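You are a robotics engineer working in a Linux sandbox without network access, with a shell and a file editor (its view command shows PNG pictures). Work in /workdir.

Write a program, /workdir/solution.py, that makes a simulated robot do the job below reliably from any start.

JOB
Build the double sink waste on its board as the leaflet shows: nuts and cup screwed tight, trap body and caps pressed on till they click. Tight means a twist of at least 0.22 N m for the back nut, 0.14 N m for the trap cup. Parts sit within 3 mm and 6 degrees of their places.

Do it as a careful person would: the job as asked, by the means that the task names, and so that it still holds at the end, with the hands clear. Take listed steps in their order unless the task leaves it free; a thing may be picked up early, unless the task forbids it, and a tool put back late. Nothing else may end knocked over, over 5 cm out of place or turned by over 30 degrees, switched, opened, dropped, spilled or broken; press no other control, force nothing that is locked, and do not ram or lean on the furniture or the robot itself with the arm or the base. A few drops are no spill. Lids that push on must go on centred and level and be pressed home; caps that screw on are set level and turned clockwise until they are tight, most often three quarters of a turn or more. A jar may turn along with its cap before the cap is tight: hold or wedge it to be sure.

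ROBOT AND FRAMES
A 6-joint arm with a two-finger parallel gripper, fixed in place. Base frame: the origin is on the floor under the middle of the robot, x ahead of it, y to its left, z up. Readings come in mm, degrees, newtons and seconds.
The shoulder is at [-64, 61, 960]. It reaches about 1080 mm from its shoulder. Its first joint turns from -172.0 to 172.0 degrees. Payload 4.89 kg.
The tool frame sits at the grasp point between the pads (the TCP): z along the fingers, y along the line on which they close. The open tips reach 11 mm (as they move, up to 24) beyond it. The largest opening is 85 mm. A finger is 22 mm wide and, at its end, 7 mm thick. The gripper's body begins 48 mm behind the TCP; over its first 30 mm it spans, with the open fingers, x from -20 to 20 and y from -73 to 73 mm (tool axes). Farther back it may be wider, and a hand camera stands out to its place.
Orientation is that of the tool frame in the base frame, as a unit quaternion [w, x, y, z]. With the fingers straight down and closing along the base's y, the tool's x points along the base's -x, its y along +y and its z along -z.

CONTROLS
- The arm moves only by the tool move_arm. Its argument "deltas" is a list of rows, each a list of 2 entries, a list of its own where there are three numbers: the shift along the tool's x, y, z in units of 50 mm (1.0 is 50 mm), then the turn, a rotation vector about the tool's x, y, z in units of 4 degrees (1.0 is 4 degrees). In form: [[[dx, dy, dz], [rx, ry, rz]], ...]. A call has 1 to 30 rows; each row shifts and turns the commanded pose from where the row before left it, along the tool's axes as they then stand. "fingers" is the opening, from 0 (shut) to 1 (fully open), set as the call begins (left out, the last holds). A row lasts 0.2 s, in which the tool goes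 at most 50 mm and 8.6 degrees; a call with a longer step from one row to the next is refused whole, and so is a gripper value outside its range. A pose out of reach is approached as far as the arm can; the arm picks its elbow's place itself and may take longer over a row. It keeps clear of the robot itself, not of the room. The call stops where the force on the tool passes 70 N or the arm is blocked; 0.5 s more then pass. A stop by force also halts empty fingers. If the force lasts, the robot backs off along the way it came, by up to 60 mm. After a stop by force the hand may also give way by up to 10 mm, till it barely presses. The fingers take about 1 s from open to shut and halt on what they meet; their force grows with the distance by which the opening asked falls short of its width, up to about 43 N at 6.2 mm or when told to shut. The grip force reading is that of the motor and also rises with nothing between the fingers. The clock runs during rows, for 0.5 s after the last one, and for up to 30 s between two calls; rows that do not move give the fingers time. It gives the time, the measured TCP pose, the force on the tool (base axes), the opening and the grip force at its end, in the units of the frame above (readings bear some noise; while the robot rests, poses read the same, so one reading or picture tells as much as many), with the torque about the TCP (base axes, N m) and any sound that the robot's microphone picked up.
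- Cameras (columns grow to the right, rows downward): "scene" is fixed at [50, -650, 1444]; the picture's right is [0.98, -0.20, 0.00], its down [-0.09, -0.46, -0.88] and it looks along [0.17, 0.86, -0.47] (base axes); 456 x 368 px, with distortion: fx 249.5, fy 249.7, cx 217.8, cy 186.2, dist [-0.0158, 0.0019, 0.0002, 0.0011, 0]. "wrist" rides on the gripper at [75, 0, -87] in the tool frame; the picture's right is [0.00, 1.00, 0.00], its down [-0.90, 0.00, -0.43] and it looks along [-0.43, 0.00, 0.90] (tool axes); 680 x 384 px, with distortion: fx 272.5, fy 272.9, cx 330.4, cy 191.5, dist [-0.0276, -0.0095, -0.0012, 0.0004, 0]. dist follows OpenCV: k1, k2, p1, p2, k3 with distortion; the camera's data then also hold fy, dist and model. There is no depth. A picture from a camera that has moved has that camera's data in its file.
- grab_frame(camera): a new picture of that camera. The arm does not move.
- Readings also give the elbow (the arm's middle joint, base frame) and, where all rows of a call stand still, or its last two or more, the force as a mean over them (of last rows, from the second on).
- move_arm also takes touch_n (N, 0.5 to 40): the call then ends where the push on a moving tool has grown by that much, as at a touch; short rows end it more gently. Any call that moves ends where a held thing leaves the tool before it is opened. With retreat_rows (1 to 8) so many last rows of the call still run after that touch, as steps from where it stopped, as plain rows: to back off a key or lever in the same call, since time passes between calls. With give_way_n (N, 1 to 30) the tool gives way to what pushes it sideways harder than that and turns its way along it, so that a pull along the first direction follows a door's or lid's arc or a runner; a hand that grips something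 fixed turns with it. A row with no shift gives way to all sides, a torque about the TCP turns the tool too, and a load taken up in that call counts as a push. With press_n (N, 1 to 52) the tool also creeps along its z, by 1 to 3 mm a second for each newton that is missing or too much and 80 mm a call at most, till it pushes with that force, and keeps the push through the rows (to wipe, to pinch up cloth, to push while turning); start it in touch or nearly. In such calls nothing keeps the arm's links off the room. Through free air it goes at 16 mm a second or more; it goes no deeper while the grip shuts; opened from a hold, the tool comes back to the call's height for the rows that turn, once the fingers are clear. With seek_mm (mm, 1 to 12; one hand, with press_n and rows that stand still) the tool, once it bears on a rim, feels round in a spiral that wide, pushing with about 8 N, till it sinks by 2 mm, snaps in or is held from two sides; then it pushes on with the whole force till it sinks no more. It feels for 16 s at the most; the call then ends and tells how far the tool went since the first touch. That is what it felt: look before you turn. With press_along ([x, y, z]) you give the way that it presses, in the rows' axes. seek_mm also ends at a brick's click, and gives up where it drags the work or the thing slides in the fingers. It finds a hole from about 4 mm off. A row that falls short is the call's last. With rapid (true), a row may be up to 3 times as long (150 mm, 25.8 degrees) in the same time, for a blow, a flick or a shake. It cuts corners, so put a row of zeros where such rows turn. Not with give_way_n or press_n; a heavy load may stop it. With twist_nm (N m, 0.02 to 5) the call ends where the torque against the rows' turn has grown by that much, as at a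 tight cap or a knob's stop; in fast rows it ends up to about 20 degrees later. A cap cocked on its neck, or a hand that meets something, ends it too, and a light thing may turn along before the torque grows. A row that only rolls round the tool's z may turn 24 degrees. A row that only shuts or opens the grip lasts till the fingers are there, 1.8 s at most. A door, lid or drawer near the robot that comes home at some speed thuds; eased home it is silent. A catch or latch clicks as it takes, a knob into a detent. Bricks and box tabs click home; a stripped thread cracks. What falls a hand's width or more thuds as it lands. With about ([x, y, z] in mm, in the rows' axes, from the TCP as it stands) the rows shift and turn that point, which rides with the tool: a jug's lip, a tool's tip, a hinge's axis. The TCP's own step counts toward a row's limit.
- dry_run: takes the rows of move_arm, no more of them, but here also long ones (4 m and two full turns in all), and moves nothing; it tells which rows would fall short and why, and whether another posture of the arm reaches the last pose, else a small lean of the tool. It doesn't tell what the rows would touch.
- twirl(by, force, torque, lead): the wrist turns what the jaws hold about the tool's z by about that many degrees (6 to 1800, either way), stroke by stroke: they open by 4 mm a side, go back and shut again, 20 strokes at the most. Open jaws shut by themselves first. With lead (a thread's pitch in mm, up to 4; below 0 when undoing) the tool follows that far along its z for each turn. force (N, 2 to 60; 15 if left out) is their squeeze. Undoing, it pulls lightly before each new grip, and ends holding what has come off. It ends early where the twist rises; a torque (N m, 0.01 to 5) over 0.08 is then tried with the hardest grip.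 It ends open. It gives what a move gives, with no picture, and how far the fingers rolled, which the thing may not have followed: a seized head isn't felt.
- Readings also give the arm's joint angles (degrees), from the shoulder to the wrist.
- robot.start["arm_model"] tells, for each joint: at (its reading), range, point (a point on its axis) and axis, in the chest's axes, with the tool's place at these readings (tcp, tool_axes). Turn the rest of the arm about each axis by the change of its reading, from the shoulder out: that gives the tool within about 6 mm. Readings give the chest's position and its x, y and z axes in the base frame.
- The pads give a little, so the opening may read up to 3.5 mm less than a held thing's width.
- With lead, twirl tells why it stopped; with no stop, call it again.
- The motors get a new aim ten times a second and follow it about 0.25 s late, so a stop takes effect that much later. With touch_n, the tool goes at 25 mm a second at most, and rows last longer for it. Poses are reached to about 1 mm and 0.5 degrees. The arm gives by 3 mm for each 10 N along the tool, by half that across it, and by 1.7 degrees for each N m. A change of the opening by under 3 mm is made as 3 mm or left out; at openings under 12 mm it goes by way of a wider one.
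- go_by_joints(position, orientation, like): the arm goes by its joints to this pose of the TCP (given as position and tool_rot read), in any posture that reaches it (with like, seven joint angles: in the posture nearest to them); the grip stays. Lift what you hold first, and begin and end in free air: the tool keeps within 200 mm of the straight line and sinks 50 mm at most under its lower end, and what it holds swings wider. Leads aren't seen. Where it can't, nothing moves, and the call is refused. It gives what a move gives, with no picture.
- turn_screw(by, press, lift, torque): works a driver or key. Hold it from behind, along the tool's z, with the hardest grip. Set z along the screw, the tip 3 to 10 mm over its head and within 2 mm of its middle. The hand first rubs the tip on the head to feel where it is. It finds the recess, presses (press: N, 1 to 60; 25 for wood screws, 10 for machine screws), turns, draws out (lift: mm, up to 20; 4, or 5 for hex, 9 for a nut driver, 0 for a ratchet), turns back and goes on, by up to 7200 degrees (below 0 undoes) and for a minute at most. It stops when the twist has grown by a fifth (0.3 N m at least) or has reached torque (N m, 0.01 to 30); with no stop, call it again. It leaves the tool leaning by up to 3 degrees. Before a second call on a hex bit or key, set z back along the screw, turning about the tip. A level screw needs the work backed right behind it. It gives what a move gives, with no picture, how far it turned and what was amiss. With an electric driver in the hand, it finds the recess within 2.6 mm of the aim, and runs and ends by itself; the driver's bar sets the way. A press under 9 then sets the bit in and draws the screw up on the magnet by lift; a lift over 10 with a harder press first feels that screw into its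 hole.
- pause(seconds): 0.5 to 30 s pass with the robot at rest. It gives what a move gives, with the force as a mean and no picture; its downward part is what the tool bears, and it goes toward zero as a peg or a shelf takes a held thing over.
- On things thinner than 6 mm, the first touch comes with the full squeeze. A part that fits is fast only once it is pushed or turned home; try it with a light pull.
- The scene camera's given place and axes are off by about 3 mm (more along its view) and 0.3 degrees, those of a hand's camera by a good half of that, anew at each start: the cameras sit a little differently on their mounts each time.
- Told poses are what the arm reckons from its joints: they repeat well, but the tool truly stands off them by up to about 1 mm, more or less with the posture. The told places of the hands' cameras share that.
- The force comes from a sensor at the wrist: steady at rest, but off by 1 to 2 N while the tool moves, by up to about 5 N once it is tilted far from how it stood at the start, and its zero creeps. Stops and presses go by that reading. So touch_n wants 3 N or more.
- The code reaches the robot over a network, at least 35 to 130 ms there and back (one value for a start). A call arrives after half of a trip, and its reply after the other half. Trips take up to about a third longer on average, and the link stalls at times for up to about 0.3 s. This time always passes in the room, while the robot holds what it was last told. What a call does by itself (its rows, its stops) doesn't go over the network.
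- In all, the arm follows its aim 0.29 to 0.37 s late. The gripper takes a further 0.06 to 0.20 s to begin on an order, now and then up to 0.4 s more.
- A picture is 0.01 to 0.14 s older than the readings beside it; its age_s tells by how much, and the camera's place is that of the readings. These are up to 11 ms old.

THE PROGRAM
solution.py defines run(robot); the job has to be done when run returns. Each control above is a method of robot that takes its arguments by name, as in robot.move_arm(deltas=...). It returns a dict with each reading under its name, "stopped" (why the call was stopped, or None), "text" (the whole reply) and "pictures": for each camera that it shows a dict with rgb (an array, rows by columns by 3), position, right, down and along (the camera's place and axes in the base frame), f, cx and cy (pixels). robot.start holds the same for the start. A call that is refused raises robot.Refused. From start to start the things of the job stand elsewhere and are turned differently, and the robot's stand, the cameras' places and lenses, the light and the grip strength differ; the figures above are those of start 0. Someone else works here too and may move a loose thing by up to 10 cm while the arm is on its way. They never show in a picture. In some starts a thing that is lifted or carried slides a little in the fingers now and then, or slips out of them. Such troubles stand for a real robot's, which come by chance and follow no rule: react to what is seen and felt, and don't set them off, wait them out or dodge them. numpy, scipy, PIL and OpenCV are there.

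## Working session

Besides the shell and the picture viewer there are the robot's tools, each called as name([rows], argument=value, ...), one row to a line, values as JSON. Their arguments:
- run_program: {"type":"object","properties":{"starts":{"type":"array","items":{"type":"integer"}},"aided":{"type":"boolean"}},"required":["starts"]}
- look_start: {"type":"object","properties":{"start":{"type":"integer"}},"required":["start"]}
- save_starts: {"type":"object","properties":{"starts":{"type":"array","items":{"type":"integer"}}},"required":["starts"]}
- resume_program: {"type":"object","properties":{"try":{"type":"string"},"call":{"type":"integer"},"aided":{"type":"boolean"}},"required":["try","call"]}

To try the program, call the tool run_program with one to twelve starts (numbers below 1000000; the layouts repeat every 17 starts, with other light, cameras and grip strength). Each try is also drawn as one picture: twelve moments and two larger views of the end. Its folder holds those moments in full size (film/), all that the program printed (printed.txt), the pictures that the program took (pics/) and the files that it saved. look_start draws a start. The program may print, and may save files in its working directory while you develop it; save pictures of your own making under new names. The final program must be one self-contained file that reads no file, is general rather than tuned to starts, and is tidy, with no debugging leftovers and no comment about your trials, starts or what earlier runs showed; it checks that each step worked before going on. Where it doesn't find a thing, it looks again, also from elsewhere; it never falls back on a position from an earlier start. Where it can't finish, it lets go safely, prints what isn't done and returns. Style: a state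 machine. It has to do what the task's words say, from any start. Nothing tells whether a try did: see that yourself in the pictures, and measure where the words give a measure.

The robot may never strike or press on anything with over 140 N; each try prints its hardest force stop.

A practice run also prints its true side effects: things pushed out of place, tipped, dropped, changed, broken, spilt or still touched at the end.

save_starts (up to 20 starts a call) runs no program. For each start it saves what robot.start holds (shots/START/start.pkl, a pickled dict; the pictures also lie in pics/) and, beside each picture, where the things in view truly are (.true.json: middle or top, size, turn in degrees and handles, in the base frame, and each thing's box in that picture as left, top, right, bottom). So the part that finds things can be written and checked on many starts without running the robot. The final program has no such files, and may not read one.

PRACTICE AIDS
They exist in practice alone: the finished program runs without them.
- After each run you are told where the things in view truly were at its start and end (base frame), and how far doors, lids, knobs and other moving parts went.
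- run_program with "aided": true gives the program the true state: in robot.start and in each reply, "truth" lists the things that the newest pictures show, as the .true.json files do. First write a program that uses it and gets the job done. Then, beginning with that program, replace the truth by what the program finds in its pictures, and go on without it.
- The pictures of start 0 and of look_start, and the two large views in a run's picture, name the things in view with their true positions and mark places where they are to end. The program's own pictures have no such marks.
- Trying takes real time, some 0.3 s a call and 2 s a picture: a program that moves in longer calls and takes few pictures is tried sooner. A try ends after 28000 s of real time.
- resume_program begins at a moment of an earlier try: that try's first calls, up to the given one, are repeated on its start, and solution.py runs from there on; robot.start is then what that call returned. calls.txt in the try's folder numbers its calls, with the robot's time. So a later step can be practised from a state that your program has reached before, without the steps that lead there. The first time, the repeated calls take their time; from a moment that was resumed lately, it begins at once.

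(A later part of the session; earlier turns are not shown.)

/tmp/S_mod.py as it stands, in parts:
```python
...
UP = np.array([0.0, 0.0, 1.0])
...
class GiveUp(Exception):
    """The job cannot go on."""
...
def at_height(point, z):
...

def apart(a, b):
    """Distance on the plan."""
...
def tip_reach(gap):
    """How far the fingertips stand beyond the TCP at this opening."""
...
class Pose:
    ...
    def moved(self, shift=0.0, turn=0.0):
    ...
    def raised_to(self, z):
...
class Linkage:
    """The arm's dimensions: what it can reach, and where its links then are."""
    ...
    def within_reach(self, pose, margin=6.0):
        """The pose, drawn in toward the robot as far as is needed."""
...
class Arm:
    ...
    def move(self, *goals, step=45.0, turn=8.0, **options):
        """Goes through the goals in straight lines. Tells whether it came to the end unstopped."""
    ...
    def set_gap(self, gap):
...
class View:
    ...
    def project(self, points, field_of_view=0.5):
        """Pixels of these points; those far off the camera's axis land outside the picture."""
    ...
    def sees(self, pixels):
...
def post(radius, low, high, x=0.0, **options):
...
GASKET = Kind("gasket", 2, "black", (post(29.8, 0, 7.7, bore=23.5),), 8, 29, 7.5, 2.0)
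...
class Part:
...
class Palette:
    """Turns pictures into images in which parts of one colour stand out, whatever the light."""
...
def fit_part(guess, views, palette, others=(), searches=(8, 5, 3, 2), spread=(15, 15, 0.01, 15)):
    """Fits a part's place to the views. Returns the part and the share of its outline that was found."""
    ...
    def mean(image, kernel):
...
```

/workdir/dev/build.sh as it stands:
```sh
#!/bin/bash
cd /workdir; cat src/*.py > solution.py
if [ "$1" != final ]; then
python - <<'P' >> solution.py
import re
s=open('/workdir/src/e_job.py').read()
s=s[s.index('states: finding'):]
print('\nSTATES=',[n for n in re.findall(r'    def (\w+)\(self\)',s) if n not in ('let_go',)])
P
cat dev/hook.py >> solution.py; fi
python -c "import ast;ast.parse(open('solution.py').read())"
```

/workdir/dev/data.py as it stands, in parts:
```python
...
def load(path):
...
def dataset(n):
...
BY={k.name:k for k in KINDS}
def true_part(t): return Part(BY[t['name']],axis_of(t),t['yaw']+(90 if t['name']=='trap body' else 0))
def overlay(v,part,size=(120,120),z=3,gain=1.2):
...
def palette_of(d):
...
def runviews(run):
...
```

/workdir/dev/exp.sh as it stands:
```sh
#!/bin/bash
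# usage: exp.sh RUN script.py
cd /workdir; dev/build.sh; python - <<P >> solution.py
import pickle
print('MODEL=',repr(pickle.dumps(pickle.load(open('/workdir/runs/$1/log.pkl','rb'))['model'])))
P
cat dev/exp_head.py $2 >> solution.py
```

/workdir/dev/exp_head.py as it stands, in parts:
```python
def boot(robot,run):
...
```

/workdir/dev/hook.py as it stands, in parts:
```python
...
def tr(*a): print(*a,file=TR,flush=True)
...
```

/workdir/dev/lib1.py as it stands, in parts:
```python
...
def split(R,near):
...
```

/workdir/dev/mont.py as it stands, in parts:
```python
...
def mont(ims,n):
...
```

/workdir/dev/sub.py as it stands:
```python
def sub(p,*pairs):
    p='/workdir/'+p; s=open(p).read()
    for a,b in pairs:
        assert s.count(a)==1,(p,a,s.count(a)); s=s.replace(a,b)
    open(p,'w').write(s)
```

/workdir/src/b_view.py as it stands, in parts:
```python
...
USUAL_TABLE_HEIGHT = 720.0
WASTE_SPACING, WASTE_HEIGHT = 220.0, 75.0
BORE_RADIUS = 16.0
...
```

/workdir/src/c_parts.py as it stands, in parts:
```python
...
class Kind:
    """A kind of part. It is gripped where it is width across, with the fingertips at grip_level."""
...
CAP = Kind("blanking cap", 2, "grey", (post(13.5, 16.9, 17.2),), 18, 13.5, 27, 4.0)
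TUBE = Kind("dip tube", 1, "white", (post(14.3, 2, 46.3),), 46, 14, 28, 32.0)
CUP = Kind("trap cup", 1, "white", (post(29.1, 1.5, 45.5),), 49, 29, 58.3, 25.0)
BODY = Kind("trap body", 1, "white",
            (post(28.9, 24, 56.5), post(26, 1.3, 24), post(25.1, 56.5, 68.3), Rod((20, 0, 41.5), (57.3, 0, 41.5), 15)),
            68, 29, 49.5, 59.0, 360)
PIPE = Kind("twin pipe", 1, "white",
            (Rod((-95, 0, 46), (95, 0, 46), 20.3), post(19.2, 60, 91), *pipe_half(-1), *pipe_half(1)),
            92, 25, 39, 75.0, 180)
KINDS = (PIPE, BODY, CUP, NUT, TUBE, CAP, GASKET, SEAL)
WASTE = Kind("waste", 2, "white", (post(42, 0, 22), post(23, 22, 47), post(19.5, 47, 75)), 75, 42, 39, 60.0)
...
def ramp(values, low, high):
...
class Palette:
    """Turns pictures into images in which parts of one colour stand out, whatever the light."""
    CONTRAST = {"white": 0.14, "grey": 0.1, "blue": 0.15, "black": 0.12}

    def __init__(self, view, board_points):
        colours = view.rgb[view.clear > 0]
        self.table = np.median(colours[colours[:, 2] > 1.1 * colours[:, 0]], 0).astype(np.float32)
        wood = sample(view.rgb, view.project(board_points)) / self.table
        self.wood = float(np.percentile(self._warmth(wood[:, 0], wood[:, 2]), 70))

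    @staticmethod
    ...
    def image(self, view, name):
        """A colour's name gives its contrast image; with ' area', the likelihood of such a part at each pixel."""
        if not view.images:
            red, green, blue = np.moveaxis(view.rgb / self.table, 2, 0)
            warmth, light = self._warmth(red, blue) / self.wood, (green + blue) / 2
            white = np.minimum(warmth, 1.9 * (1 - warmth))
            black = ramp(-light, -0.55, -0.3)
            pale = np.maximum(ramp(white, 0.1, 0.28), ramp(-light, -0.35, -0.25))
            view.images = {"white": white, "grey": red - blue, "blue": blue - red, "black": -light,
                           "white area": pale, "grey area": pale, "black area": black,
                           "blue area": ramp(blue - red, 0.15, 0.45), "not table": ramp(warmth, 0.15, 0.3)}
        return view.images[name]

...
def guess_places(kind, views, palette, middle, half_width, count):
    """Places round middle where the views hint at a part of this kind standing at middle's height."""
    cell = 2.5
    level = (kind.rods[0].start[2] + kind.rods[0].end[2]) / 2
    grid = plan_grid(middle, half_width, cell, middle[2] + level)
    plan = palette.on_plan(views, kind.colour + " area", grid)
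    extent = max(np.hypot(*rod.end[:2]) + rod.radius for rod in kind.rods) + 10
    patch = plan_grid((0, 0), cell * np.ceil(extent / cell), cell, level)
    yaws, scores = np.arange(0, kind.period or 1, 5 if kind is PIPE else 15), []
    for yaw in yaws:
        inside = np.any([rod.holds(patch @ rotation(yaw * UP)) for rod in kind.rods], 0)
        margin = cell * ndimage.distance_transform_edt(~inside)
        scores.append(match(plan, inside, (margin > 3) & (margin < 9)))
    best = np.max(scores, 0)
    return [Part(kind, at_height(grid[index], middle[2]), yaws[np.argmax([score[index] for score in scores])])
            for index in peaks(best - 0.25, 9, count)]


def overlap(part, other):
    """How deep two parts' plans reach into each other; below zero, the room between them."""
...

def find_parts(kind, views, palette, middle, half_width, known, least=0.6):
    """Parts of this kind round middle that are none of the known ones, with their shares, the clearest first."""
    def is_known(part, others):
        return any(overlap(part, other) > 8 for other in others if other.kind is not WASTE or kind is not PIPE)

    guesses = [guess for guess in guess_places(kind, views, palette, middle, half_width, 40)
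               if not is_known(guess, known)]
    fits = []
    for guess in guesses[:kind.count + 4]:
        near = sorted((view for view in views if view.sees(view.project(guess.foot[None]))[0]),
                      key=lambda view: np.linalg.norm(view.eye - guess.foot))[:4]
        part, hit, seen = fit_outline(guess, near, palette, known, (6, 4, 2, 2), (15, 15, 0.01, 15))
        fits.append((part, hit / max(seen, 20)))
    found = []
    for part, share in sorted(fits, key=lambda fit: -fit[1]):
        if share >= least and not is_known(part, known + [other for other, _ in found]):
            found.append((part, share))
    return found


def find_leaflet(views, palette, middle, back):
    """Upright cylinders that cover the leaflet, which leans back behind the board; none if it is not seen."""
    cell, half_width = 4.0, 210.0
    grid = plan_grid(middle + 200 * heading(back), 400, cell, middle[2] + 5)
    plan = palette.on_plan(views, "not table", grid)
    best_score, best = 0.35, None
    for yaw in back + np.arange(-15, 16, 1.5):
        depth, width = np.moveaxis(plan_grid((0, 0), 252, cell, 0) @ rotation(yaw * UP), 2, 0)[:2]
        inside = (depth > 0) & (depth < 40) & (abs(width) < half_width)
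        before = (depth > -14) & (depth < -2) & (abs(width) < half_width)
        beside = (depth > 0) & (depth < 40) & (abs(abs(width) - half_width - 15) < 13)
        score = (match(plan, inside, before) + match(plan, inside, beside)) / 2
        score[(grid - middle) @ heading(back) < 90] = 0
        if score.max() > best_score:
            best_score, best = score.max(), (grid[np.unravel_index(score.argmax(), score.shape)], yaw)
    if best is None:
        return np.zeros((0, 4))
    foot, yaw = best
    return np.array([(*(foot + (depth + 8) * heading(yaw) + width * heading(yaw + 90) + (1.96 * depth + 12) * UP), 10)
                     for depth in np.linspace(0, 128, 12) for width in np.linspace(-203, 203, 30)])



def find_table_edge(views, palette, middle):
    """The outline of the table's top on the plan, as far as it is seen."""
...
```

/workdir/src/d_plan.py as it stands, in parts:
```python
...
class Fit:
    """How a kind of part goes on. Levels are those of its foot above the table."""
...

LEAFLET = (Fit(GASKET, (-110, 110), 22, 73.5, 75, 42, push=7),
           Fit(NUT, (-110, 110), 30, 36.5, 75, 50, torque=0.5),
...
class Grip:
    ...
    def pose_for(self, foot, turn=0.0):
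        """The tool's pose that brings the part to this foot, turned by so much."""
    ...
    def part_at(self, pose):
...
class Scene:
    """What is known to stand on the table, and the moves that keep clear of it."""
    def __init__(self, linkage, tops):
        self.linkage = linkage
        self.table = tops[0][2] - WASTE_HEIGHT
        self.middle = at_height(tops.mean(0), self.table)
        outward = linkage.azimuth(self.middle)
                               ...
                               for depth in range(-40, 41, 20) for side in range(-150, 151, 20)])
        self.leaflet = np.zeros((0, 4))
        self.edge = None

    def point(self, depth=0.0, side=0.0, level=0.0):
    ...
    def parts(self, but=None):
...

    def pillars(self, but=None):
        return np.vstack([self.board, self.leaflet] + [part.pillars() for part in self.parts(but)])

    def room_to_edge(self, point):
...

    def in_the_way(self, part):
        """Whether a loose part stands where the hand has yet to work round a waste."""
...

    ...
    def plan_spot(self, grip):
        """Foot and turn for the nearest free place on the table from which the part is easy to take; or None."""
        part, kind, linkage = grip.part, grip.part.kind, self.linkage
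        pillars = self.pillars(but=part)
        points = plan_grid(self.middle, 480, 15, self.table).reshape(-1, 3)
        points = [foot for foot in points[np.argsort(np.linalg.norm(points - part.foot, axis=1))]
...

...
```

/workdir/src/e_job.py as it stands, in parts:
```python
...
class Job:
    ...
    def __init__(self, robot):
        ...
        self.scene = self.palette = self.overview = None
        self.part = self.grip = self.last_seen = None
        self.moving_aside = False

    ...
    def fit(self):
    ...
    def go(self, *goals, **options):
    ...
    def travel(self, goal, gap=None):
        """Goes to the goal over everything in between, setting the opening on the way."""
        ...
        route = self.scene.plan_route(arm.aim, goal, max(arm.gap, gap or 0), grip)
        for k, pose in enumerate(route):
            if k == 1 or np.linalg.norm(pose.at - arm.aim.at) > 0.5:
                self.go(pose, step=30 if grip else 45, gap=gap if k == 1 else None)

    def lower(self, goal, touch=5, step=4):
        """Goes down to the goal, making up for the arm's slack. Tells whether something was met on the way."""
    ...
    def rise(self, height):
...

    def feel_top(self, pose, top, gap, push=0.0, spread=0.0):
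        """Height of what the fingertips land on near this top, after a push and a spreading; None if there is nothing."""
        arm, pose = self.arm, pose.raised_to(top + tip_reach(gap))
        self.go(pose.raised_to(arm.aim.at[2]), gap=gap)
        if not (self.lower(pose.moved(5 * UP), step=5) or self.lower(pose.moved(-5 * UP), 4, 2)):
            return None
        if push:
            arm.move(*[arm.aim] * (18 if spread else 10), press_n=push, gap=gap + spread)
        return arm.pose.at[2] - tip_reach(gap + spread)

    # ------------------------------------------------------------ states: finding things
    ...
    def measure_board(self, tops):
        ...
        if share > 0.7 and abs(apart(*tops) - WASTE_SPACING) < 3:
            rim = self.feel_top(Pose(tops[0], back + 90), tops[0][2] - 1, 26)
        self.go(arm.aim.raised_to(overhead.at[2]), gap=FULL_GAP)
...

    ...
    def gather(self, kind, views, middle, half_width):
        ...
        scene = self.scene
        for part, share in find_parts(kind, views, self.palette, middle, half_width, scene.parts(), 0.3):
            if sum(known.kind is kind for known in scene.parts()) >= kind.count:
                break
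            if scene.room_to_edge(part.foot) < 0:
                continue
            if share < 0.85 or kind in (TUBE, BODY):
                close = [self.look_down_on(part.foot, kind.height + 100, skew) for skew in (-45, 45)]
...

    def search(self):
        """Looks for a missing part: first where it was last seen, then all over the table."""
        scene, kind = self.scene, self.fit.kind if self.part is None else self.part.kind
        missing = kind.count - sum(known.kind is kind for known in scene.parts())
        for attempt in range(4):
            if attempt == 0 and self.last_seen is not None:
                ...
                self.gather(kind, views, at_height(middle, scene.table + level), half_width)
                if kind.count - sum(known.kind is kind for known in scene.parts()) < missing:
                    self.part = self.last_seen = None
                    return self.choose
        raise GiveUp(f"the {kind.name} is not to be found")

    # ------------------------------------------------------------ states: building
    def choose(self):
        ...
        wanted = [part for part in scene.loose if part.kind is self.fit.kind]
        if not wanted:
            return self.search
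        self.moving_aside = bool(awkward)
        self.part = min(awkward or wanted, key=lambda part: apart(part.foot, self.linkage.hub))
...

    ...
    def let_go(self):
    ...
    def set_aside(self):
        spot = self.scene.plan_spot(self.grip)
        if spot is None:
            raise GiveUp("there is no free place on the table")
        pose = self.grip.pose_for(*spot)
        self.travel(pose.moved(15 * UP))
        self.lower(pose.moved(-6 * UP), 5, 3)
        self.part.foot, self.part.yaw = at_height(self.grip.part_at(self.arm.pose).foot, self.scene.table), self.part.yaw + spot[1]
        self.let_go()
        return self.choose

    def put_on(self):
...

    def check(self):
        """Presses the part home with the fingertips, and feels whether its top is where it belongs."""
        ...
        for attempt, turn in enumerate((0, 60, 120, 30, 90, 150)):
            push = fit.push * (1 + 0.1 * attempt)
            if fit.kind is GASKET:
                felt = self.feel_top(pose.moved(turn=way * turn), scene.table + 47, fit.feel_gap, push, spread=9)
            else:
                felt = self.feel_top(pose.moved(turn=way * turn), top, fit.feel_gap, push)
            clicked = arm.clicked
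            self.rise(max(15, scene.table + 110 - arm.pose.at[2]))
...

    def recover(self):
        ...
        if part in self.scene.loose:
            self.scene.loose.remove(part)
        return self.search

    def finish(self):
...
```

```bash
cd /workdir && python - <<'E'
import sys; sys.path.insert(0,'dev')
from sub import sub
sub('src/c_parts.py',
('''TUBE = Kind("dip tube", 1, "white",''','''TUBE = Kind("dip tube", 1, "hollow",'''),
('''    CONTRAST = {"white": 0.14, "grey": 0.1, "blue": 0.15, "black": 0.12}''','''    CONTRAST = {"white": 0.14, "hollow": 0.14, "grey": 0.1, "blue": 0.15, "black": 0.12}'''),
('''            view.images = {"white": white, "grey": red - blue, "blue": blue - red, "black": -light,
                           "white area": pale, "grey area": pale, "black area": black,
                           "blue area": ramp(blue - red, 0.15, 0.45), "not table": ramp(warmth, 0.15, 0.3)}
''','''            view.images = {"white": white, "white area": pale,
                           "hollow": white, "hollow area": np.maximum(pale, ramp(-light, -0.75, -0.5)),
                           "grey": red - blue, "grey area": pale,
                           "blue": blue - red, "blue area": ramp(blue - red, 0.15, 0.45),
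                           "black": -light, "black area": black,
                           "not table": ramp(warmth, 0.15, 0.3)}
'''),
('''def find_parts(kind, views, palette, middle, half_width, known, least=0.6):
    """Parts of this kind round middle that are none of the known ones, with their shares, the clearest first."""
    def is_known(part, others):
        return any(overlap(part, other) > 8 for other in others if other.kind is not WASTE or kind is not PIPE)

    guesses = [guess for guess in guess_places(kind, views, palette, middle, half_width, 40)
               if not is_known(guess, known)]
    fits = []
    for guess in guesses[:kind.count + 4]:''','''def find_parts(kind, views, palette, middle, half_width, known, is_open, least=0.3):
    """Parts of this kind on open places round middle that are none of the known ones, with their shares, best first."""
    def is_known(part, others):
        return any(overlap(part, other) > 8 for other in others if other.kind is not WASTE or kind is not PIPE)

    guesses = [guess for guess in guess_places(kind, views, palette, middle, half_width, 150)
               if is_open(guess.foot) and not is_known(guess, known)]
    fits = []
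    for guess in guesses[:kind.count + 6]:'''),
('''for width in np.linspace(-203, 203, 30)])



def''','''for width in np.linspace(-203, 203, 30)])


def'''))
sub('src/d_plan.py',
('''    def in_the_way(self, part):''','''    def is_open(self, point):
        """Whether this point lies on the table, and not under the leaflet."""
        return self.room_to_edge(point) > 0 and not (np.linalg.norm(self.leaflet[:, :2] - point[:2], axis=1) < 12).any()

    def in_the_way(self, part):'''))
sub('src/e_job.py',
('''scene.parts(), 0.3):''','''scene.parts(), scene.is_open):'''),
('''            if scene.room_to_edge(part.foot) < 0:
                continue
''',''))
E
cat > /tmp/sv.py <<'E'
import sys,time; sys.path.insert(0,'/workdir/dev')
from data import *
def sets(k):
    for n in range(k,17,2):
        d=dataset(n); V=[P['view'] for P in d['pics'] if P['tag'] in('survey','over')]; pal=palette_of(d)
        true=[true_part(t) for t in d['things'] if t['name']!='leaflet']
        yield n,V,pal,true,Scene(Linkage(MODEL),d['tops'])
    for run in sorted(glob.glob('/workdir/runs/0[2-9]*/log.pkl'))[k::2]:
        run=run.split('/')[-2]
        if run<'028' or run[:3] in('029','030'): continue
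        try: d=runviews(run)
        except Exception as e: continue
        S=[P for P in d['pics'] if P['tag']=='survey'][:7]
        if len(S)<7 or not S[0]['truth']: continue
        T={}
        for P in d['pics'][:16]:
            for t in P['truth'] or []:
                if t['name'] in BY: T[(t['name'],tuple(np.round(np.array(t['centre'])/10)))]=t
        yield run,[P['view'] for P in S]+[d['pics'][0]['view']],d['pal'],[true_part(t) for t in T.values()],d['scene']
MODEL=load('/workdir/runs/028_start51/log.pkl')['model']
for n,V,pal,true,sc in sets(int(sys.argv[1])):
    t0=time.time(); sc.leaflet=find_leaflet(V,pal,sc.middle,sc.back); sc.edge=find_table_edge(V,pal,sc.middle); s=''
    for k in KINDS:
        F=find_parts(k,V,pal,sc.middle,560,sc.parts(),sc.is_open)
        for i,(f,q) in enumerate(F):
            e=min(apart(f.foot,t.foot) for t in true if t.kind is k)
            if i<k.count: s+=' %s %.2f%s'%(k.name.split()[-1][:4],q,'' if e<3 else '!!%.0f'%e)
            else: s+=' [x%.2f%s]'%(q,' TRUE' if e<5 else '')
        if len(F)<k.count: s+=' MISSING '+k.name
        sc.loose+=[t for t in true if t.kind is k]
    print(n,'%.0fs'%(time.time()-t0),s,flush=True)
E
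export OMP_NUM_THREADS=1 OPENBLAS_NUM_THREADS=1; python /tmp/sv.py 0 > /tmp/sv0.txt 2>&1 & python /tmp/sv.py 1 > /tmp/sv1.txt 2>&1; wait; cat /tmp/sv0.txt /tmp/sv1.txt
```

```text
0 24s  pipe 0.75 body 0.96 [x0.35] cup 0.98 [x0.49] nut 0.93 nut 0.92 tube 0.75 [x0.55] [x0.31] cap 1.00 cap 1.00 [x0.56] gask 1.00 gask 0.99 ring 1.00 ring 1.00
2 20s  pipe 0.80 body 0.98 [x0.30] cup 1.00 nut 0.96 nut 0.91 [x0.75] [x0.67] tube 0.82 [x0.39] [x0.31] cap 1.00 cap 1.00 gask 1.00 gask 1.00 ring 1.00 ring 0.99
4 22s  pipe 0.76 body 0.94 [x0.34] cup 1.00 nut 0.96 nut 0.95 [x0.67] [x0.67] tube 0.82 [x0.62] [x0.49] cap 1.00 cap 1.00 [x0.39] gask 1.00 gask 1.00 ring 1.00 ring 1.00
6 21s  pipe 0.92 body 1.00 [x0.36] cup 1.00 [x0.62] nut 0.99 nut 0.96 [x0.70] [x0.63] tube 0.88 [x0.59] [x0.51] cap 1.00 cap 1.00 [x0.45] [x0.30] gask 1.00 gask 1.00 ring 1.00 ring 0.99
8 20s  pipe 0.79 body 0.99 cup 0.99 nut 0.99 nut 0.98 [x0.75] [x0.66] tube 0.86 [x0.74] [x0.52] [x0.47] cap 0.95 cap 0.92 [x0.45] gask 1.00 gask 1.00 ring 1.00 ring 1.00
10 21s  pipe 0.74 body 0.74 [x0.36] cup 1.00 [x0.56] nut 0.99 nut 0.96 [x0.67] [x0.65] tube 0.75!!667 [x0.50 TRUE] [x0.49] [x0.44] cap 1.00 cap 1.00 gask 1.00 gask 0.99 ring 1.00 ring 0.94
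12 20s  pipe 0.71 body 1.00 cup 0.99 [x0.54] nut 0.96 nut 0.94 [x0.70] [x0.61] tube 0.75 [x0.51] [x0.51] cap 1.00 cap 0.98 [x0.61] gask 1.00 gask 1.00 ring 1.00 ring 1.00
14 23s  pipe 0.79 body 0.99 cup 0.99 nut 0.98 nut 0.95 [x0.75] [x0.74] tube 0.81 [x0.42] [x0.40] cap 1.00 cap 1.00 [x0.38] gask 1.00 gask 1.00 ring 0.97 ring 0.97
16 21s  pipe 0.81 body 0.98 [x0.37] cup 1.00 [x0.58] nut 0.98 nut 0.94 [x0.78] [x0.64] tube 0.95 [x0.71] [x0.55] [x0.30] cap 0.99 cap 0.90 [x0.45] gask 1.00 gask 0.99 ring 0.99 ring 0.90
028_start51 23s  pipe 0.85 body 0.98 [x0.34] cup 1.00 [x0.54] nut 0.96 nut 0.94 [x0.67] [x0.65] tube 0.65 [x0.51] [x0.41] cap 1.00 cap 1.00 [x0.48] gask 1.00 gask 0.99 ring 1.00 ring 0.99
028_start53 18s  pipe 0.79 body 0.71 [x0.38] cup 1.00 [x0.61] nut 0.97 nut 0.93 [x0.49] tube 0.67 [x0.35] cap 1.00 cap 1.00 [x0.40] [x0.37] gask 1.00 gask 1.00 ring 0.99 ring 0.99
1 20s  pipe 0.79 body 0.99 [x0.39] cup 0.99 nut 0.99 nut 0.87 [x0.63] [x0.55] tube 0.75 [x0.54] [x0.53] [x0.36] cap 1.00 cap 1.00 [x0.50] gask 1.00 gask 1.00 ring 0.99 ring 0.98
3 24s  pipe 0.76 body 0.98 cup 1.00 nut 0.98 nut 0.98 [x0.75] [x0.63] tube 0.77 [x0.53] [x0.48] cap 1.00 cap 1.00 gask 1.00 gask 1.00 ring 0.99 ring 0.99
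5 20s  pipe 0.80 body 0.99 [x0.30] cup 1.00 nut 0.97 nut 0.95 [x0.69] [x0.62] tube 0.77 [x0.55] cap 1.00 cap 1.00 [x0.51] [x0.46] gask 1.00 gask 0.99 ring 1.00 ring 1.00
7 21s  pipe 0.80 body 0.74 cup 0.99 [x0.54] nut 0.96 nut 0.90 [x0.57] tube 0.77 [x0.55] [x0.52] [x0.34] [x0.30] cap 0.96 cap 0.95 [x0.59] [x0.32] gask 1.00 gask 0.94 ring 0.98 ring 0.93
9 24s  pipe 0.83 body 0.96 cup 0.98 nut 0.98 nut 0.96 [x0.70] [x0.62] tube 0.98 [x0.58] [x0.52] cap 1.00 cap 0.98 [x0.32] gask 1.00 gask 0.96 ring 0.97 ring 0.96
11 22s  pipe 0.73 body 1.00!!3 [x0.33] cup 0.88 nut 0.98 nut 0.97 [x0.74] [x0.62] [x0.32] tube 0.81 [x0.56] [x0.49] [x0.30] cap 1.00 cap 1.00 gask 1.00 gask 1.00 ring 0.98 ring 0.98
13 19s  pipe 0.84 body 0.95 [x0.40] cup 0.96 [x0.54] nut 0.97 nut 0.95 [x0.70] [x0.66] tube 0.57 [x0.41] [x0.39] cap 1.00 cap 1.00 gask 0.99 gask 0.99 ring 0.98 ring 0.98
15 19s  pipe 0.78 body 0.69 [x0.31] cup 1.00 nut 0.98 nut 0.96 [x0.75] [x0.64] tube 0.90 [x0.52] [x0.49] [x0.35] cap 0.99 cap 0.94 [x0.48] [x0.41] [x0.40] gask 1.00 gask 0.95 ring 0.99 ring 0.99
028_start52 19s  pipe 0.78 body 0.99 [x0.48] cup 1.00 nut 0.95 nut 0.89 [x0.74] [x0.63] tube 0.53 [x0.45] [x0.44] cap 1.00 cap 1.00 [x0.45] gask 1.00 gask 1.00 ring 0.99 ring 0.99
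```

```bash
cd /workdir && sed -i 's/^KINDS = .*/KINDS = (PIPE, BODY, CUP, GASKET, SEAL, NUT, CAP, TUBE)/' src/c_parts.py && cat > /tmp/t2.py <<'E'
import sys,time; sys.path.insert(0,'/workdir/dev')
from data import *
ims=[]
for n in (0,2,10,11,13,7):
    d=dataset(n); pal=palette_of(d); t=[true_part(t) for t in d['things'] if t['name']=='dip tube'][0]
    V=[P for P in d['pics'] if P['view'].sees(P['view'].project(t.foot[None]+30*UP))[0]]
    V.sort(key=lambda P:np.linalg.norm(P['view'].eye-t.foot))
    print(n,[(P['tag'],int(np.linalg.norm(P['view'].eye-t.foot))) for P in V[:5]])
    S=[P for P in V if P['tag']=='survey']
    for P in (V[0],S[0]):
        v=P['view']; c=np.round(v.project(t.foot[None]+25*UP)[0])
        ims.append(overlay(v,t,(100,100),2,1.3))
        for nm,g,o in(('white',200,60),('grey',200,60),('black',150,250)):
            im=cv2.getRectSubPix(pal.image(v,nm).astype(np.float32),(100,100),tuple(c)); im=cv2.resize((im*g+o).clip(0,255).astype(np.uint8),None,fx=2,fy=2)[::-1,::-1]
            ims.append(cv2.cvtColor(im,cv2.COLOR_GRAY2BGR))
cv2.imwrite('/tmp/a.png',mont(ims,8))
E
export OMP_NUM_THREADS=1 OPENBLAS_NUM_THREADS=1; python /tmp/t2.py
```

```text
0 [('cal', 226), ('close dip tube', 254), ('cal', 259), ('close trap cup', 270), ('cal', 281)]
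2 [('close dip tube', 258), ('close trap cup', 312), ('survey', 372), ('close gasket', 393), ('close back nut', 467)]
10 [('close seal ring', 247), ('close dip tube', 259), ('cal', 293), ('close back nut', 295), ('close blanking cap', 326)]
11 [('close dip tube', 255), ('close blanking cap', 266), ('close gasket', 293), ('survey', 446), ('survey', 545)]
13 [('close blanking cap', 244), ('close dip tube', 253), ('cal', 315), ('cal', 355), ('survey', 404)]
7 [('close dip tube', 258), ('close trap cup', 312), ('cal', 375), ('survey', 390), ('close back nut', 401)]
```

View /tmp/a.png

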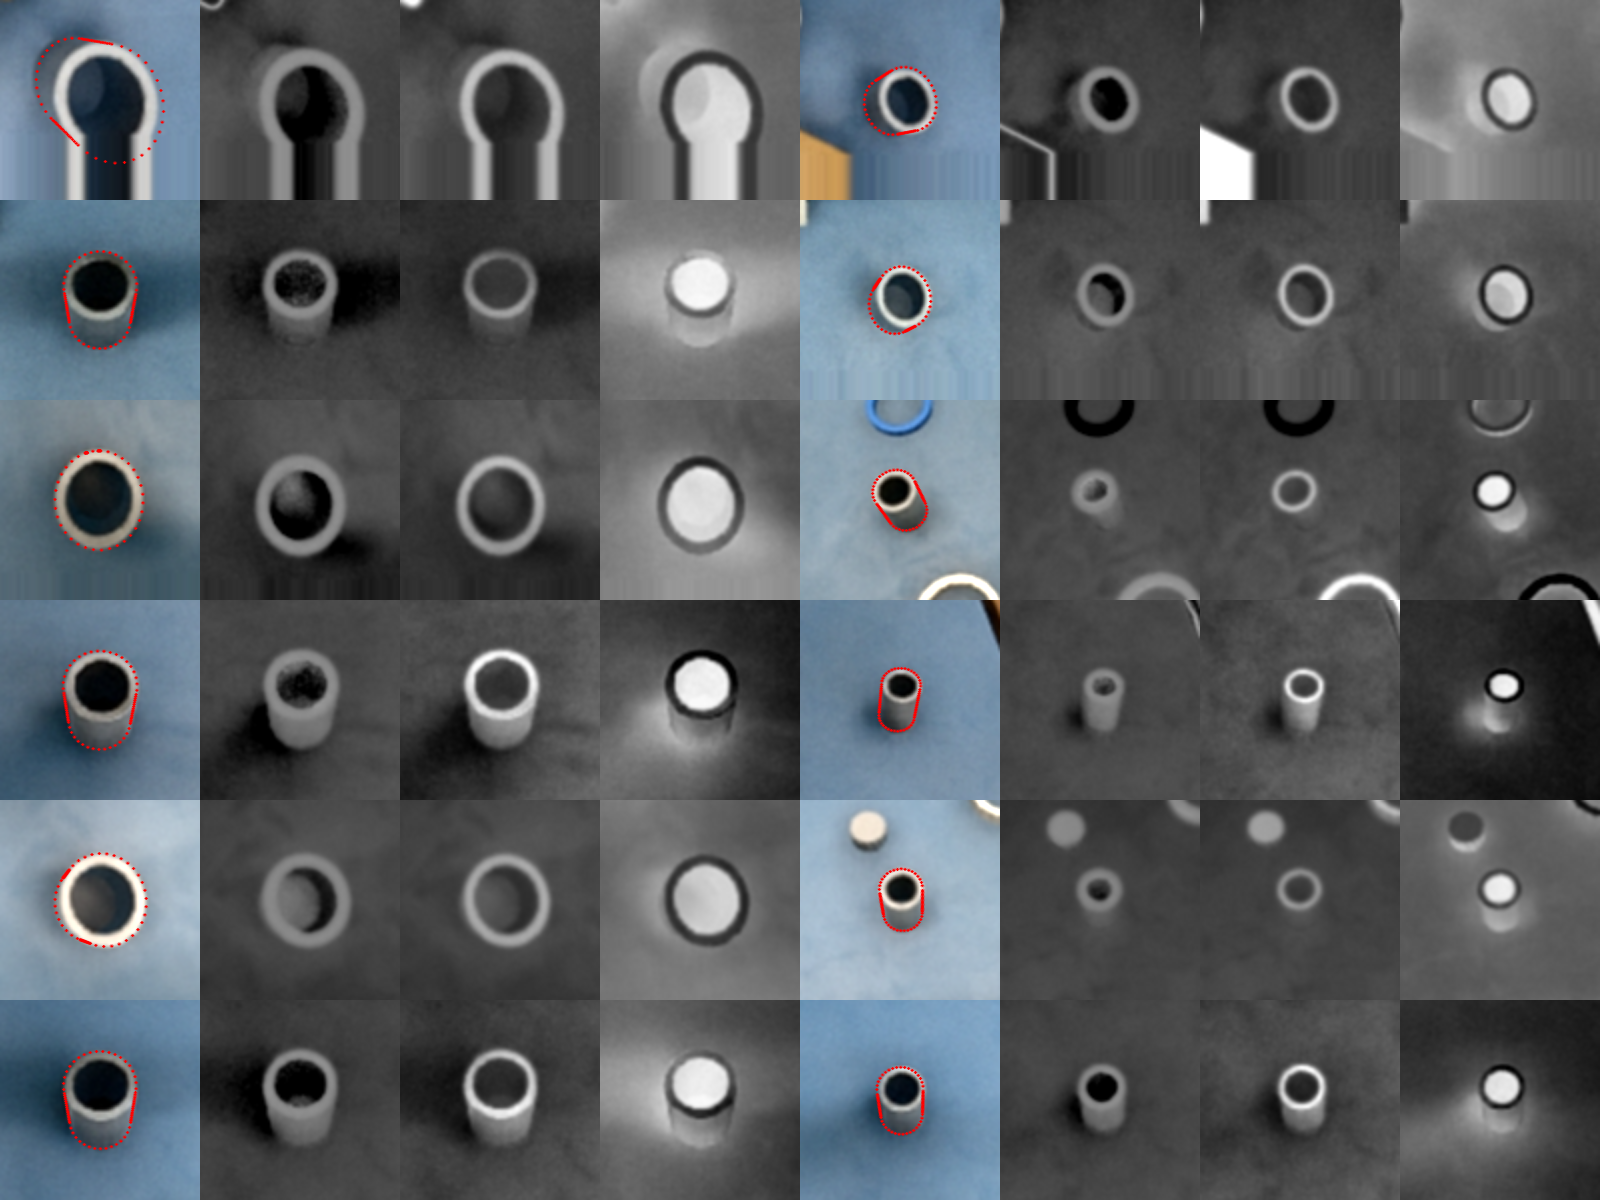

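```bash
cd /workdir && cat > /tmp/t3.py <<'E'
import sys,time; sys.path.insert(0,'/workdir/dev')
from data import *
import S_mod
_im=Palette.image
def image(self,view,name):
    _im(self,view,'white'); I=view.images
    if 'rim' not in I:
        light=-I['black']; I['rim']=light+I['grey']; I['rim2']=np.log(np.maximum(light,0)+0.2); I['rim3']=I['rim2']*0.5+I['grey']
    return I[name]
Palette.image=image
Palette.CONTRAST.update(rim=0.15,rim2=0.12,rim3=0.12)
K={'disc':Kind('t',1,'black',(post(11,45.8,46.1),),46,14,28,32),
   'grey':Kind('t',1,'grey',(post(14.2,45.8,46.1,bore=11),),46,14,28,32),
   'rim':Kind('t',1,'rim',(post(14.2,45.8,46.1,bore=11),),46,14,28,32),
   'rim2':Kind('t',1,'rim2',(post(14.2,45.8,46.1,bore=11),),46,14,28,32),
   'rim3':Kind('t',1,'rim3',(post(14.2,45.8,46.1,bore=11),),46,14,28,32)}
rng=np.random.default_rng(0)
R={k:[] for k in K}
for n in range(17):
    d=dataset(n); pal=palette_of(d); t=[true_part(t) for t in d['things'] if t['name']=='dip tube'][0]
    V=[P for P in d['pics'] if P['view'].sees(P['view'].project(t.foot[None]+46*UP))[0]]
    V.sort(key=lambda P:np.linalg.norm(P['view'].eye-t.foot))
    C=[P['view'] for P in V if P['tag']=='close dip tube']; S=[P['view'] for P in V if P['tag'] in('survey','over')][:4]
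    s=''
    for nm,k in K.items():
        off=np.array([*rng.uniform(-3,3,2),0]); r=[]
        for vs in (C,S):
            p,q=fit_part(Part(k,t.foot+off),vs,pal,searches=(6,4,2,2)); r+=[apart(p.foot,t.foot),q]
        R[nm].append(r); s+=f' | {nm} '+' '.join('%.2f'%x for x in r)
    print(n,s)
for k in R: print(k,np.mean(R[k],0),np.max(R[k],0),np.min(R[k],0))
E
export OMP_NUM_THREADS=1 OPENBLAS_NUM_THREADS=1; python /tmp/t3.py
```

```text
0  | disc 1.64 0.85 0.97 1.00 | grey 1.66 1.00 1.12 1.00 | rim 1.68 1.00 1.11 1.00 | rim2 1.85 0.92 1.13 0.97 | rim3 1.71 1.00 1.11 0.99
1  | disc 0.98 0.85 1.18 1.00 | grey 0.95 1.00 1.17 0.96 | rim 0.98 1.00 1.14 1.00 | rim2 0.99 1.00 1.17 1.00 | rim3 0.96 1.00 1.14 0.99
2  | disc 0.19 0.85 0.62 1.00 | grey 0.08 1.00 0.60 1.00 | rim 0.15 0.90 0.66 1.00 | rim2 0.29 0.79 0.66 0.99 | rim3 0.20 0.90 0.62 1.00
3  | disc 0.58 0.85 0.50 1.00 | grey 0.58 1.00 0.46 1.00 | rim 0.56 1.00 0.52 1.00 | rim2 0.46 0.92 0.50 1.00 | rim3 0.54 1.00 0.46 1.00
4  | disc 0.93 0.85 1.65 1.00 | grey 0.89 0.95 1.58 1.00 | rim 0.93 0.95 1.64 1.00 | rim2 0.91 0.74 1.72 0.99 | rim3 0.94 0.95 1.66 1.00
5  | disc 1.35 0.85 1.78 1.00 | grey 1.55 1.00 1.73 1.00 | rim 1.51 1.00 1.72 1.00 | rim2 1.38 0.82 1.71 1.00 | rim3 1.57 1.00 1.73 1.00
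6  | disc 0.89 0.85 0.95 1.00 | grey 0.83 1.00 0.96 1.00 | rim 0.84 1.00 1.03 1.00 | rim2 0.79 0.95 1.00 0.92 | rim3 0.80 1.00 0.99 1.00
7  | disc 0.34 0.85 0.87 1.00 | grey 0.30 1.00 0.76 1.00 | rim 0.35 1.00 0.83 1.00 | rim2 0.39 0.92 0.91 0.96 | rim3 0.35 1.00 0.81 1.00
8  | disc 0.38 0.85 0.29 1.00 | grey 0.22 1.00 0.16 1.00 | rim 0.22 1.00 0.26 1.00 | rim2 0.16 0.87 0.38 0.98 | rim3 0.19 1.00 0.25 1.00
9  | disc 0.40 0.85 0.32 1.00 | grey 0.33 1.00 0.13 0.98 | rim 0.36 1.00 0.21 0.99 | rim2 0.34 1.00 0.25 0.99 | rim3 0.33 1.00 0.16 0.98
10  | disc 0.64 0.85 0.30 1.00 | grey 0.47 0.97 0.33 1.00 | rim 0.47 0.97 0.26 1.00 | rim2 0.13 0.77 0.19 1.00 | rim3 0.38 0.97 0.26 1.00
11  | disc 0.72 0.85 1.29 1.00 | grey 0.74 0.97 1.35 1.00 | rim 0.77 0.97 1.31 1.00 | rim2 0.85 0.97 1.23 1.00 | rim3 0.78 0.97 1.31 1.00
12  | disc 0.67 0.85 0.67 1.00 | grey 0.73 1.00 0.84 1.00 | rim 0.69 1.00 0.72 1.00 | rim2 0.60 0.87 0.80 0.93 | rim3 0.78 1.00 0.83 1.00
13  | disc 0.37 0.85 0.28 1.00 | grey 0.39 0.97 0.19 1.00 | rim 0.38 0.82 0.30 1.00 | rim2 0.36 0.62 0.35 1.00 | rim3 0.45 0.95 0.27 1.00
14  | disc 0.79 0.85 1.46 0.98 | grey 0.90 1.00 1.43 1.00 | rim 0.93 0.95 1.43 1.00 | rim2 1.05 0.77 1.50 0.99 | rim3 0.98 0.97 1.47 1.00
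15  | disc 0.57 0.85 0.80 1.00 | grey 0.43 1.00 0.71 1.00 | rim 0.43 1.00 0.80 1.00 | rim2 0.44 0.82 0.88 0.99 | rim3 0.38 1.00 0.78 1.00
16  | disc 0.36 0.85 0.69 1.00 | grey 0.35 1.00 0.63 0.98 | rim 0.35 1.00 0.67 0.99 | rim2 0.33 0.97 0.69 0.97 | rim3 0.36 1.00 0.64 0.98
disc [0.69 0.85 0.86 1.  ] [1.64 0.85 1.78 1.  ] [0.19 0.85 0.28 0.98]
grey [0.67 0.99 0.83 1.  ] [1.66 1.   1.73 1.  ] [0.08 0.95 0.13 0.96]
rim [0.68 0.97 0.86 1.  ] [1.68 1.   1.72 1.  ] [0.15 0.82 0.21 0.99]
rim2 [0.67 0.87 0.89 0.98] [1.85 1.   1.72 1.  ] [0.13 0.62 0.19 0.92]
rim3 [0.69 0.98 0.85 1.  ] [1.71 1.   1.73 1.  ] [0.19 0.9  0.16 0.98]
```

```bash
cd /workdir && python - <<'E'
import sys; sys.path.insert(0,'dev')
from sub import sub
sub('src/c_parts.py',
('''"hollow", (post(14.3, 2, 46.3),)''','''"hollow", (post(14.2, 45.8, 46.1, bore=11),)'''),
('''"hollow": 0.14,''','''"hollow": 0.1,'''),
('''"hollow": white,''','''"hollow": red - blue,'''),
('''        margin = cell * ndimage''','''        if kind.colour == "hollow":
            inside = ndimage.binary_fill_holes(inside)
        margin = cell * ndimage'''))
sub('src/e_job.py',('if share < 0.85 or kind in (TUBE, BODY):','if share < 0.85 or kind is BODY:'))
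E
export OMP_NUM_THREADS=1 OPENBLAS_NUM_THREADS=1; python /tmp/sv.py 0 > /tmp/sv0.txt 2>&1 & python /tmp/sv.py 1 > /tmp/sv1.txt 2>&1; wait; cat /tmp/sv0.txt /tmp/sv1.txt
```

```text
0 25s  pipe 0.75 body 0.96 [x0.35] cup 0.98 [x0.49] gask 1.00 gask 0.99 ring 1.00 ring 1.00 nut 0.93 nut 0.92 cap 1.00 cap 1.00 [x0.56] tube 1.00
2 19s  pipe 0.80 body 0.98 [x0.30] cup 1.00 gask 1.00 gask 1.00 ring 1.00 ring 0.99 nut 0.96 nut 0.91 cap 1.00 cap 1.00 tube 1.00
4 20s  pipe 0.76 body 0.94 [x0.34] cup 1.00 gask 1.00 gask 1.00 ring 1.00 ring 1.00 nut 0.96 nut 0.95 cap 1.00 cap 1.00 [x0.39] tube 1.00
6 18s  pipe 0.92 body 1.00 [x0.36] cup 1.00 [x0.62] gask 1.00 gask 1.00 ring 1.00 ring 0.99 nut 0.99 nut 0.96 cap 1.00 cap 1.00 [x0.45] [x0.30] tube 0.99
8 19s  pipe 0.79 body 0.99 cup 0.99 gask 1.00 gask 1.00 ring 1.00 ring 1.00 nut 0.99 nut 0.98 cap 0.95 cap 0.92 [x0.45] [x0.32] tube 1.00
10 22s  pipe 0.74 body 0.74 [x0.36] cup 1.00 [x0.56] gask 1.00 gask 0.99 ring 1.00 ring 0.94 nut 0.99 nut 0.96 cap 1.00 cap 1.00 tube 1.00
12 19s  pipe 0.71 body 1.00 cup 0.99 [x0.54] gask 1.00 gask 1.00 ring 1.00 ring 1.00 nut 0.96 nut 0.94 cap 1.00 cap 0.98 [x0.61] tube 0.99
14 25s  pipe 0.79 body 0.99 cup 0.99 gask 1.00 gask 1.00 ring 0.97 ring 0.97 nut 0.98 nut 0.95 cap 1.00 cap 1.00 [x0.38] [x0.32] tube 1.00
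16 22s  pipe 0.81 body 0.98 [x0.37] cup 1.00 [x0.58] gask 1.00 gask 0.99 ring 0.99 ring 0.90 nut 0.98 nut 0.94 cap 0.99 cap 0.90 [x0.45] [x0.43] tube 0.97
028_start51 24s  pipe 0.85 body 0.98 [x0.34] cup 1.00 [x0.54] gask 1.00 gask 0.99 ring 1.00 ring 0.99 nut 0.96 nut 0.94 cap 1.00 cap 1.00 [x0.48] [x0.35] tube 1.00
028_start53 20s  pipe 0.79 body 0.71 [x0.38] cup 1.00 [x0.61] gask 1.00 gask 1.00 ring 0.99 ring 0.99 nut 0.97 nut 0.93 cap 1.00 cap 1.00 [x0.40] [x0.37] tube 1.00
1 24s  pipe 0.79 body 0.99 [x0.39] cup 0.99 gask 1.00 gask 1.00 ring 0.99 ring 0.98 nut 0.99 nut 0.87 cap 1.00 cap 1.00 [x0.50] tube 0.97
3 25s  pipe 0.76 body 0.98 cup 1.00 gask 1.00 gask 1.00 ring 0.99 ring 0.99 nut 0.98 nut 0.98 cap 1.00 cap 1.00 tube 1.00
5 20s  pipe 0.80 body 0.99 [x0.30] cup 1.00 gask 1.00 gask 0.99 ring 1.00 ring 1.00 nut 0.97 nut 0.95 cap 1.00 cap 1.00 [x0.51] [x0.46] [x0.33] tube 1.00
7 23s  pipe 0.80 body 0.74 cup 0.99 [x0.54] gask 1.00 gask 0.94 ring 0.98 ring 0.93 nut 0.96 nut 0.90 cap 0.96 cap 0.95 [x0.59] [x0.38] [x0.32] tube 1.00 [x0.30] [x0.30]
9 24s  pipe 0.83 body 0.96 cup 0.98 gask 1.00 gask 0.96 ring 0.97 ring 0.96 nut 0.98 nut 0.96 cap 1.00 cap 0.98 [x0.43] [x0.32] tube 0.98
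11 22s  pipe 0.73 body 1.00!!3 [x0.33] cup 0.88 gask 1.00 gask 1.00 ring 0.98 ring 0.98 nut 0.98 nut 0.97 [x0.32] cap 1.00 cap 1.00 [x0.40] tube 1.00
13 21s  pipe 0.84 body 0.95 [x0.40] cup 0.96 [x0.54] gask 0.99 gask 0.99 ring 0.98 ring 0.98 nut 0.97 nut 0.95 cap 1.00 cap 1.00 tube 1.00
15 20s  pipe 0.78 body 0.69 [x0.31] cup 1.00 gask 1.00 gask 0.95 ring 0.99 ring 0.99 nut 0.98 nut 0.96 cap 0.99 cap 0.94 [x0.48] [x0.40] [x0.40] tube 1.00
028_start52 21s  pipe 0.78 body 0.99 [x0.48] cup 1.00 gask 1.00 gask 1.00 ring 0.99 ring 0.99 nut 0.95 nut 0.89 cap 1.00 cap 1.00 tube 0.95
```

```bash
cd /workdir && python - <<'E'
import sys; sys.path.insert(0,'dev')
from sub import sub
sub('src/e_job.py',
('''        for k, pose in enumerate(route):
            if k == 1 or np.linalg.norm(pose.at - arm.aim.at) > 0.5:
                self.go(pose, step=30 if grip else 45, gap=gap if k == 1 else None)
''','''        for k, pose in enumerate(route[:-1]):
            if k == 1 or np.linalg.norm(pose.at - arm.aim.at) > 0.5:
                self.go(pose, step=30 if grip else 45, gap=gap if k == 1 else None)
        if np.linalg.norm(goal.at - arm.aim.at) > 0.5:
            self.go(goal, step=10, touch_n=10)
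'''),
('''    def feel_top(self, pose, top, gap, push=0.0, spread=0.0):
        """Height of what the fingertips land on near this top, after a push and a spreading; None if there is nothing."""
        arm, pose = self.arm, pose.raised_to(top + tip_reach(gap))
        self.go(pose.raised_to(arm.aim.at[2]), gap=gap)
        if not (self.lower(pose.moved(5 * UP), step=5) or self.lower(pose.moved(-5 * UP), 4, 2)):
            return None
        if push:
            arm.move(*[arm.aim] * (18 if spread else 10), press_n=push, gap=gap + spread)
        return arm.pose.at[2] - tip_reach(gap + spread)
''','''    def feel_top(self, pose, top, gap, push=0.0, doubt=5.0):
        """Height of what the fingertips land on near this top, after a push; None if there is nothing."""
        arm, pose = self.arm, pose.raised_to(top + tip_reach(gap))
        self.go(pose.raised_to(arm.aim.at[2]), gap=gap)
        if not (self.lower(pose.moved(doubt * UP), step=5) or self.lower(pose.moved(-doubt * UP), 4, 2)):
            return None
        if push:
            arm.move(*[arm.aim] * 10, press_n=push)
        return arm.pose.at[2] - tip_reach(gap)
'''),
('''tops[0][2] - 1, 26)''','''tops[0][2], 26, doubt=14)'''),
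('''        spot = self.scene.plan_spot(self.grip)
        if spot is None:
            raise GiveUp("there is no free place on the table")
        pose = self.grip.pose_for(*spot)
        self.travel(pose.moved(15 * UP))
        self.lower(pose.moved(-6 * UP), 5, 3)
        self.part.foot, self.part.yaw = at_height(self.grip.part_at(self.arm.pose).foot, self.scene.table), self.part.yaw + spot[1]
        self.let_go()
        return self.choose
''','''        """Stands the held part on a free place of the table."""
        arm, scene, part = self.arm, self.scene, self.part
        for _ in range(4):
            spot = scene.plan_spot(self.grip)
            if spot is None:
                break
            pose = self.grip.pose_for(*spot)
            self.travel(self.linkage.within_reach(pose.moved(PIPE.height * UP)))
            if self.lower(pose.moved(15 * UP), 6, 5) or self.lower(pose.moved(-8 * UP), 5, 3):
                if arm.pose.at[2] > pose.at[2] + 7:
                    scene.mark_blocked(self.grip.part_at(arm.pose))
                    self.rise(25)
                    continue
            part.foot, part.yaw = at_height(self.grip.part_at(arm.pose).foot, scene.table), part.yaw + spot[1]
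            self.let_go()
            return self.choose
        raise GiveUp("there is no free place on the table")
'''),
('''            push = fit.push * (1 + 0.1 * attempt)
            if fit.kind is GASKET:
                felt = self.feel_top(pose.moved(turn=way * turn), scene.table + 47, fit.feel_gap, push, spread=9)
            else:
                felt = self.feel_top(pose.moved(turn=way * turn), top, fit.feel_gap, push)
''','''            if attempt and fit.kind is GASKET:
                self.rub_down(pose.moved(turn=way * turn), -way * 60)
            felt = self.feel_top(pose.moved(turn=way * turn), top, fit.feel_gap, fit.push * (1 + 0.1 * attempt))
'''),
('''    def check(self):''','''    def rub_down(self, pose, turn):
        """Rubs round on a gasket that hangs askew on the thread's shoulder, so that it drops."""
        arm = self.arm
        self.feel_top(pose, self.scene.table + SHOULDER_HEIGHT, 43)
        arm.move(arm.aim.moved(turn=turn), turn=6, press_n=6)
        self.rise(self.scene.table + 110 - arm.pose.at[2])

    def check(self):'''),
('''        if not wanted:
            return self.search
''','''        self.sought = next((kind for kind in KINDS if scene.missing(kind) and kind not in self.lost), None)
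        if self.sought:
            return self.search
        if not wanted:
            raise GiveUp(f"the {self.fit.kind.name} is not to be found")
'''),
('''        scene, kind = self.scene, self.fit.kind if self.part is None else self.part.kind
        missing = kind.count - sum(known.kind is kind for known in scene.parts())
''','''        scene, kind = self.scene, self.sought
        missing = scene.missing(kind)
'''),
('''                if kind.count - sum(known.kind is kind for known in scene.parts()) < missing:
                    self.part = self.last_seen = None
                    return self.choose
        raise GiveUp(f"the {kind.name} is not to be found")
''','''                if scene.missing(kind) < missing:
                    self.last_seen = None
                    return self.choose
        self.lost.append(kind)
        return self.choose
'''),
('''            if sum(known.kind is kind for known in scene.parts()) >= kind.count:
''','''            if not scene.missing(kind):
'''),
('''        self.part = self.grip = self.last_seen = None
''','''        self.part = self.grip = self.sought = self.last_seen = None
        self.lost = []
'''),
('''            self.scene.loose.remove(part)
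        return self.search
''','''            self.scene.loose.remove(part)
        return self.choose
'''))
sub('src/d_plan.py',
('''Fit(GASKET, (-110, 110), 22, 73.5, 75, 42, push=7)''','''Fit(GASKET, (-110, 110), 22, 73.5, 75, 50)'''),
('''        self.leaflet = np.zeros((0, 4))
''','''        self.leaflet = self.blocked = np.zeros((0, 4))
'''),
('''    def pillars(self, but=None):
        return np.vstack([self.board, self.leaflet] + [part.pillars() for part in self.parts(but)])
''','''    def missing(self, kind):
        return kind.count - sum(part.kind is kind for part in self.parts())

    def pillars(self, but=None):
        return np.vstack([self.board, self.leaflet] + [part.pillars() for part in self.parts(but)])

    def mark_blocked(self, part):
        """Notes that something unknown stands under this part."""
        self.blocked = np.vstack([self.blocked, part.pillars() * (1, 1, 0, 1) + (0, 0, part.foot[2], 20)])
'''),
('''        pillars = self.pillars(but=part)
        points =''','''        pillars = np.vstack([self.pillars(but=part), self.blocked])
        points ='''))
sub('src/b_view.py',('WASTE_SPACING, WASTE_HEIGHT = 220.0, 75.0','WASTE_SPACING, WASTE_HEIGHT, SHOULDER_HEIGHT = 220.0, 75.0, 47.0'))
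E
sed -i "s/n not in ('let_go',)/n not in ('let_go','rub_down')/" dev/build.sh
cat > /tmp/e_strip.py <<'E'
def run(robot):
    a=boot(robot,'')
    a.holding=False
    for k in range(40):
        a.move(a.aim.moved(turn=-2))
        if a._o.get('heard'): tr('HEARD',a._o['heard'])
    a.set_gap(70)
E
dev/exp.sh 028_start53 /tmp/e_strip.py
```

```text
(no output)
```

resume_program(try="028_start53", call=447, aided=true)

```text
start 53: the program ran to its end; ended at 821 s after 41 calls; force stops 0; side effects: none; picture: runs/031_start53/film.png
truly, at the start (base frame, mm): twin pipe middle [769.0, 387.0, 766.0], turned -85.0 degrees; gasket middle [553.0, 630.0, 724.0], turned -88.0 degrees; seal ring middle [569.0, 547.0, 724.0], turned -173.0 degrees; gasket middle [553.0, -62.0, 724.0], turned -94.0 degrees; seal ring middle [572.0, 93.0, 724.0], turned -67.0 degrees; dip tube middle [786.0, -50.0, 743.0], turned 33.0 degrees; back nut middle [512.0, 464.0, 727.0], turned 163.0 degrees; blanking cap middle [560.0, 312.0, 729.0], turned 20.0 degrees; back nut middle [531.0, 211.0, 727.0], turned -86.0 degrees; blanking cap middle [533.0, 385.0, 729.0], turned -99.0 degrees; trap body middle [754.0, 635.0, 754.0], turned -121.0 degrees; trap cup middle [669.0, -79.0, 744.0], turned -149.0 degrees
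truly, at the end (base frame, mm): twin pipe middle [660.0, 300.0, 821.0], turned -90.0 degrees; back nut middle [660.0, 410.0, 757.0], turned 154.0 degrees; blanking cap middle [660.0, 232.0, 855.0], turned 20.0 degrees; back nut middle [660.0, 190.0, 757.0], turned -95.0 degrees; blanking cap middle [660.0, 368.0, 855.0], turned -100.0 degrees; trap body middle [675.0, 300.0, 880.0], turned -91.0 degrees; trap cup middle [660.0, 300.0, 927.0], turned -150.0 degrees; leaflet middle [924.0, 213.0, 853.0], turned -89.0 degrees
```

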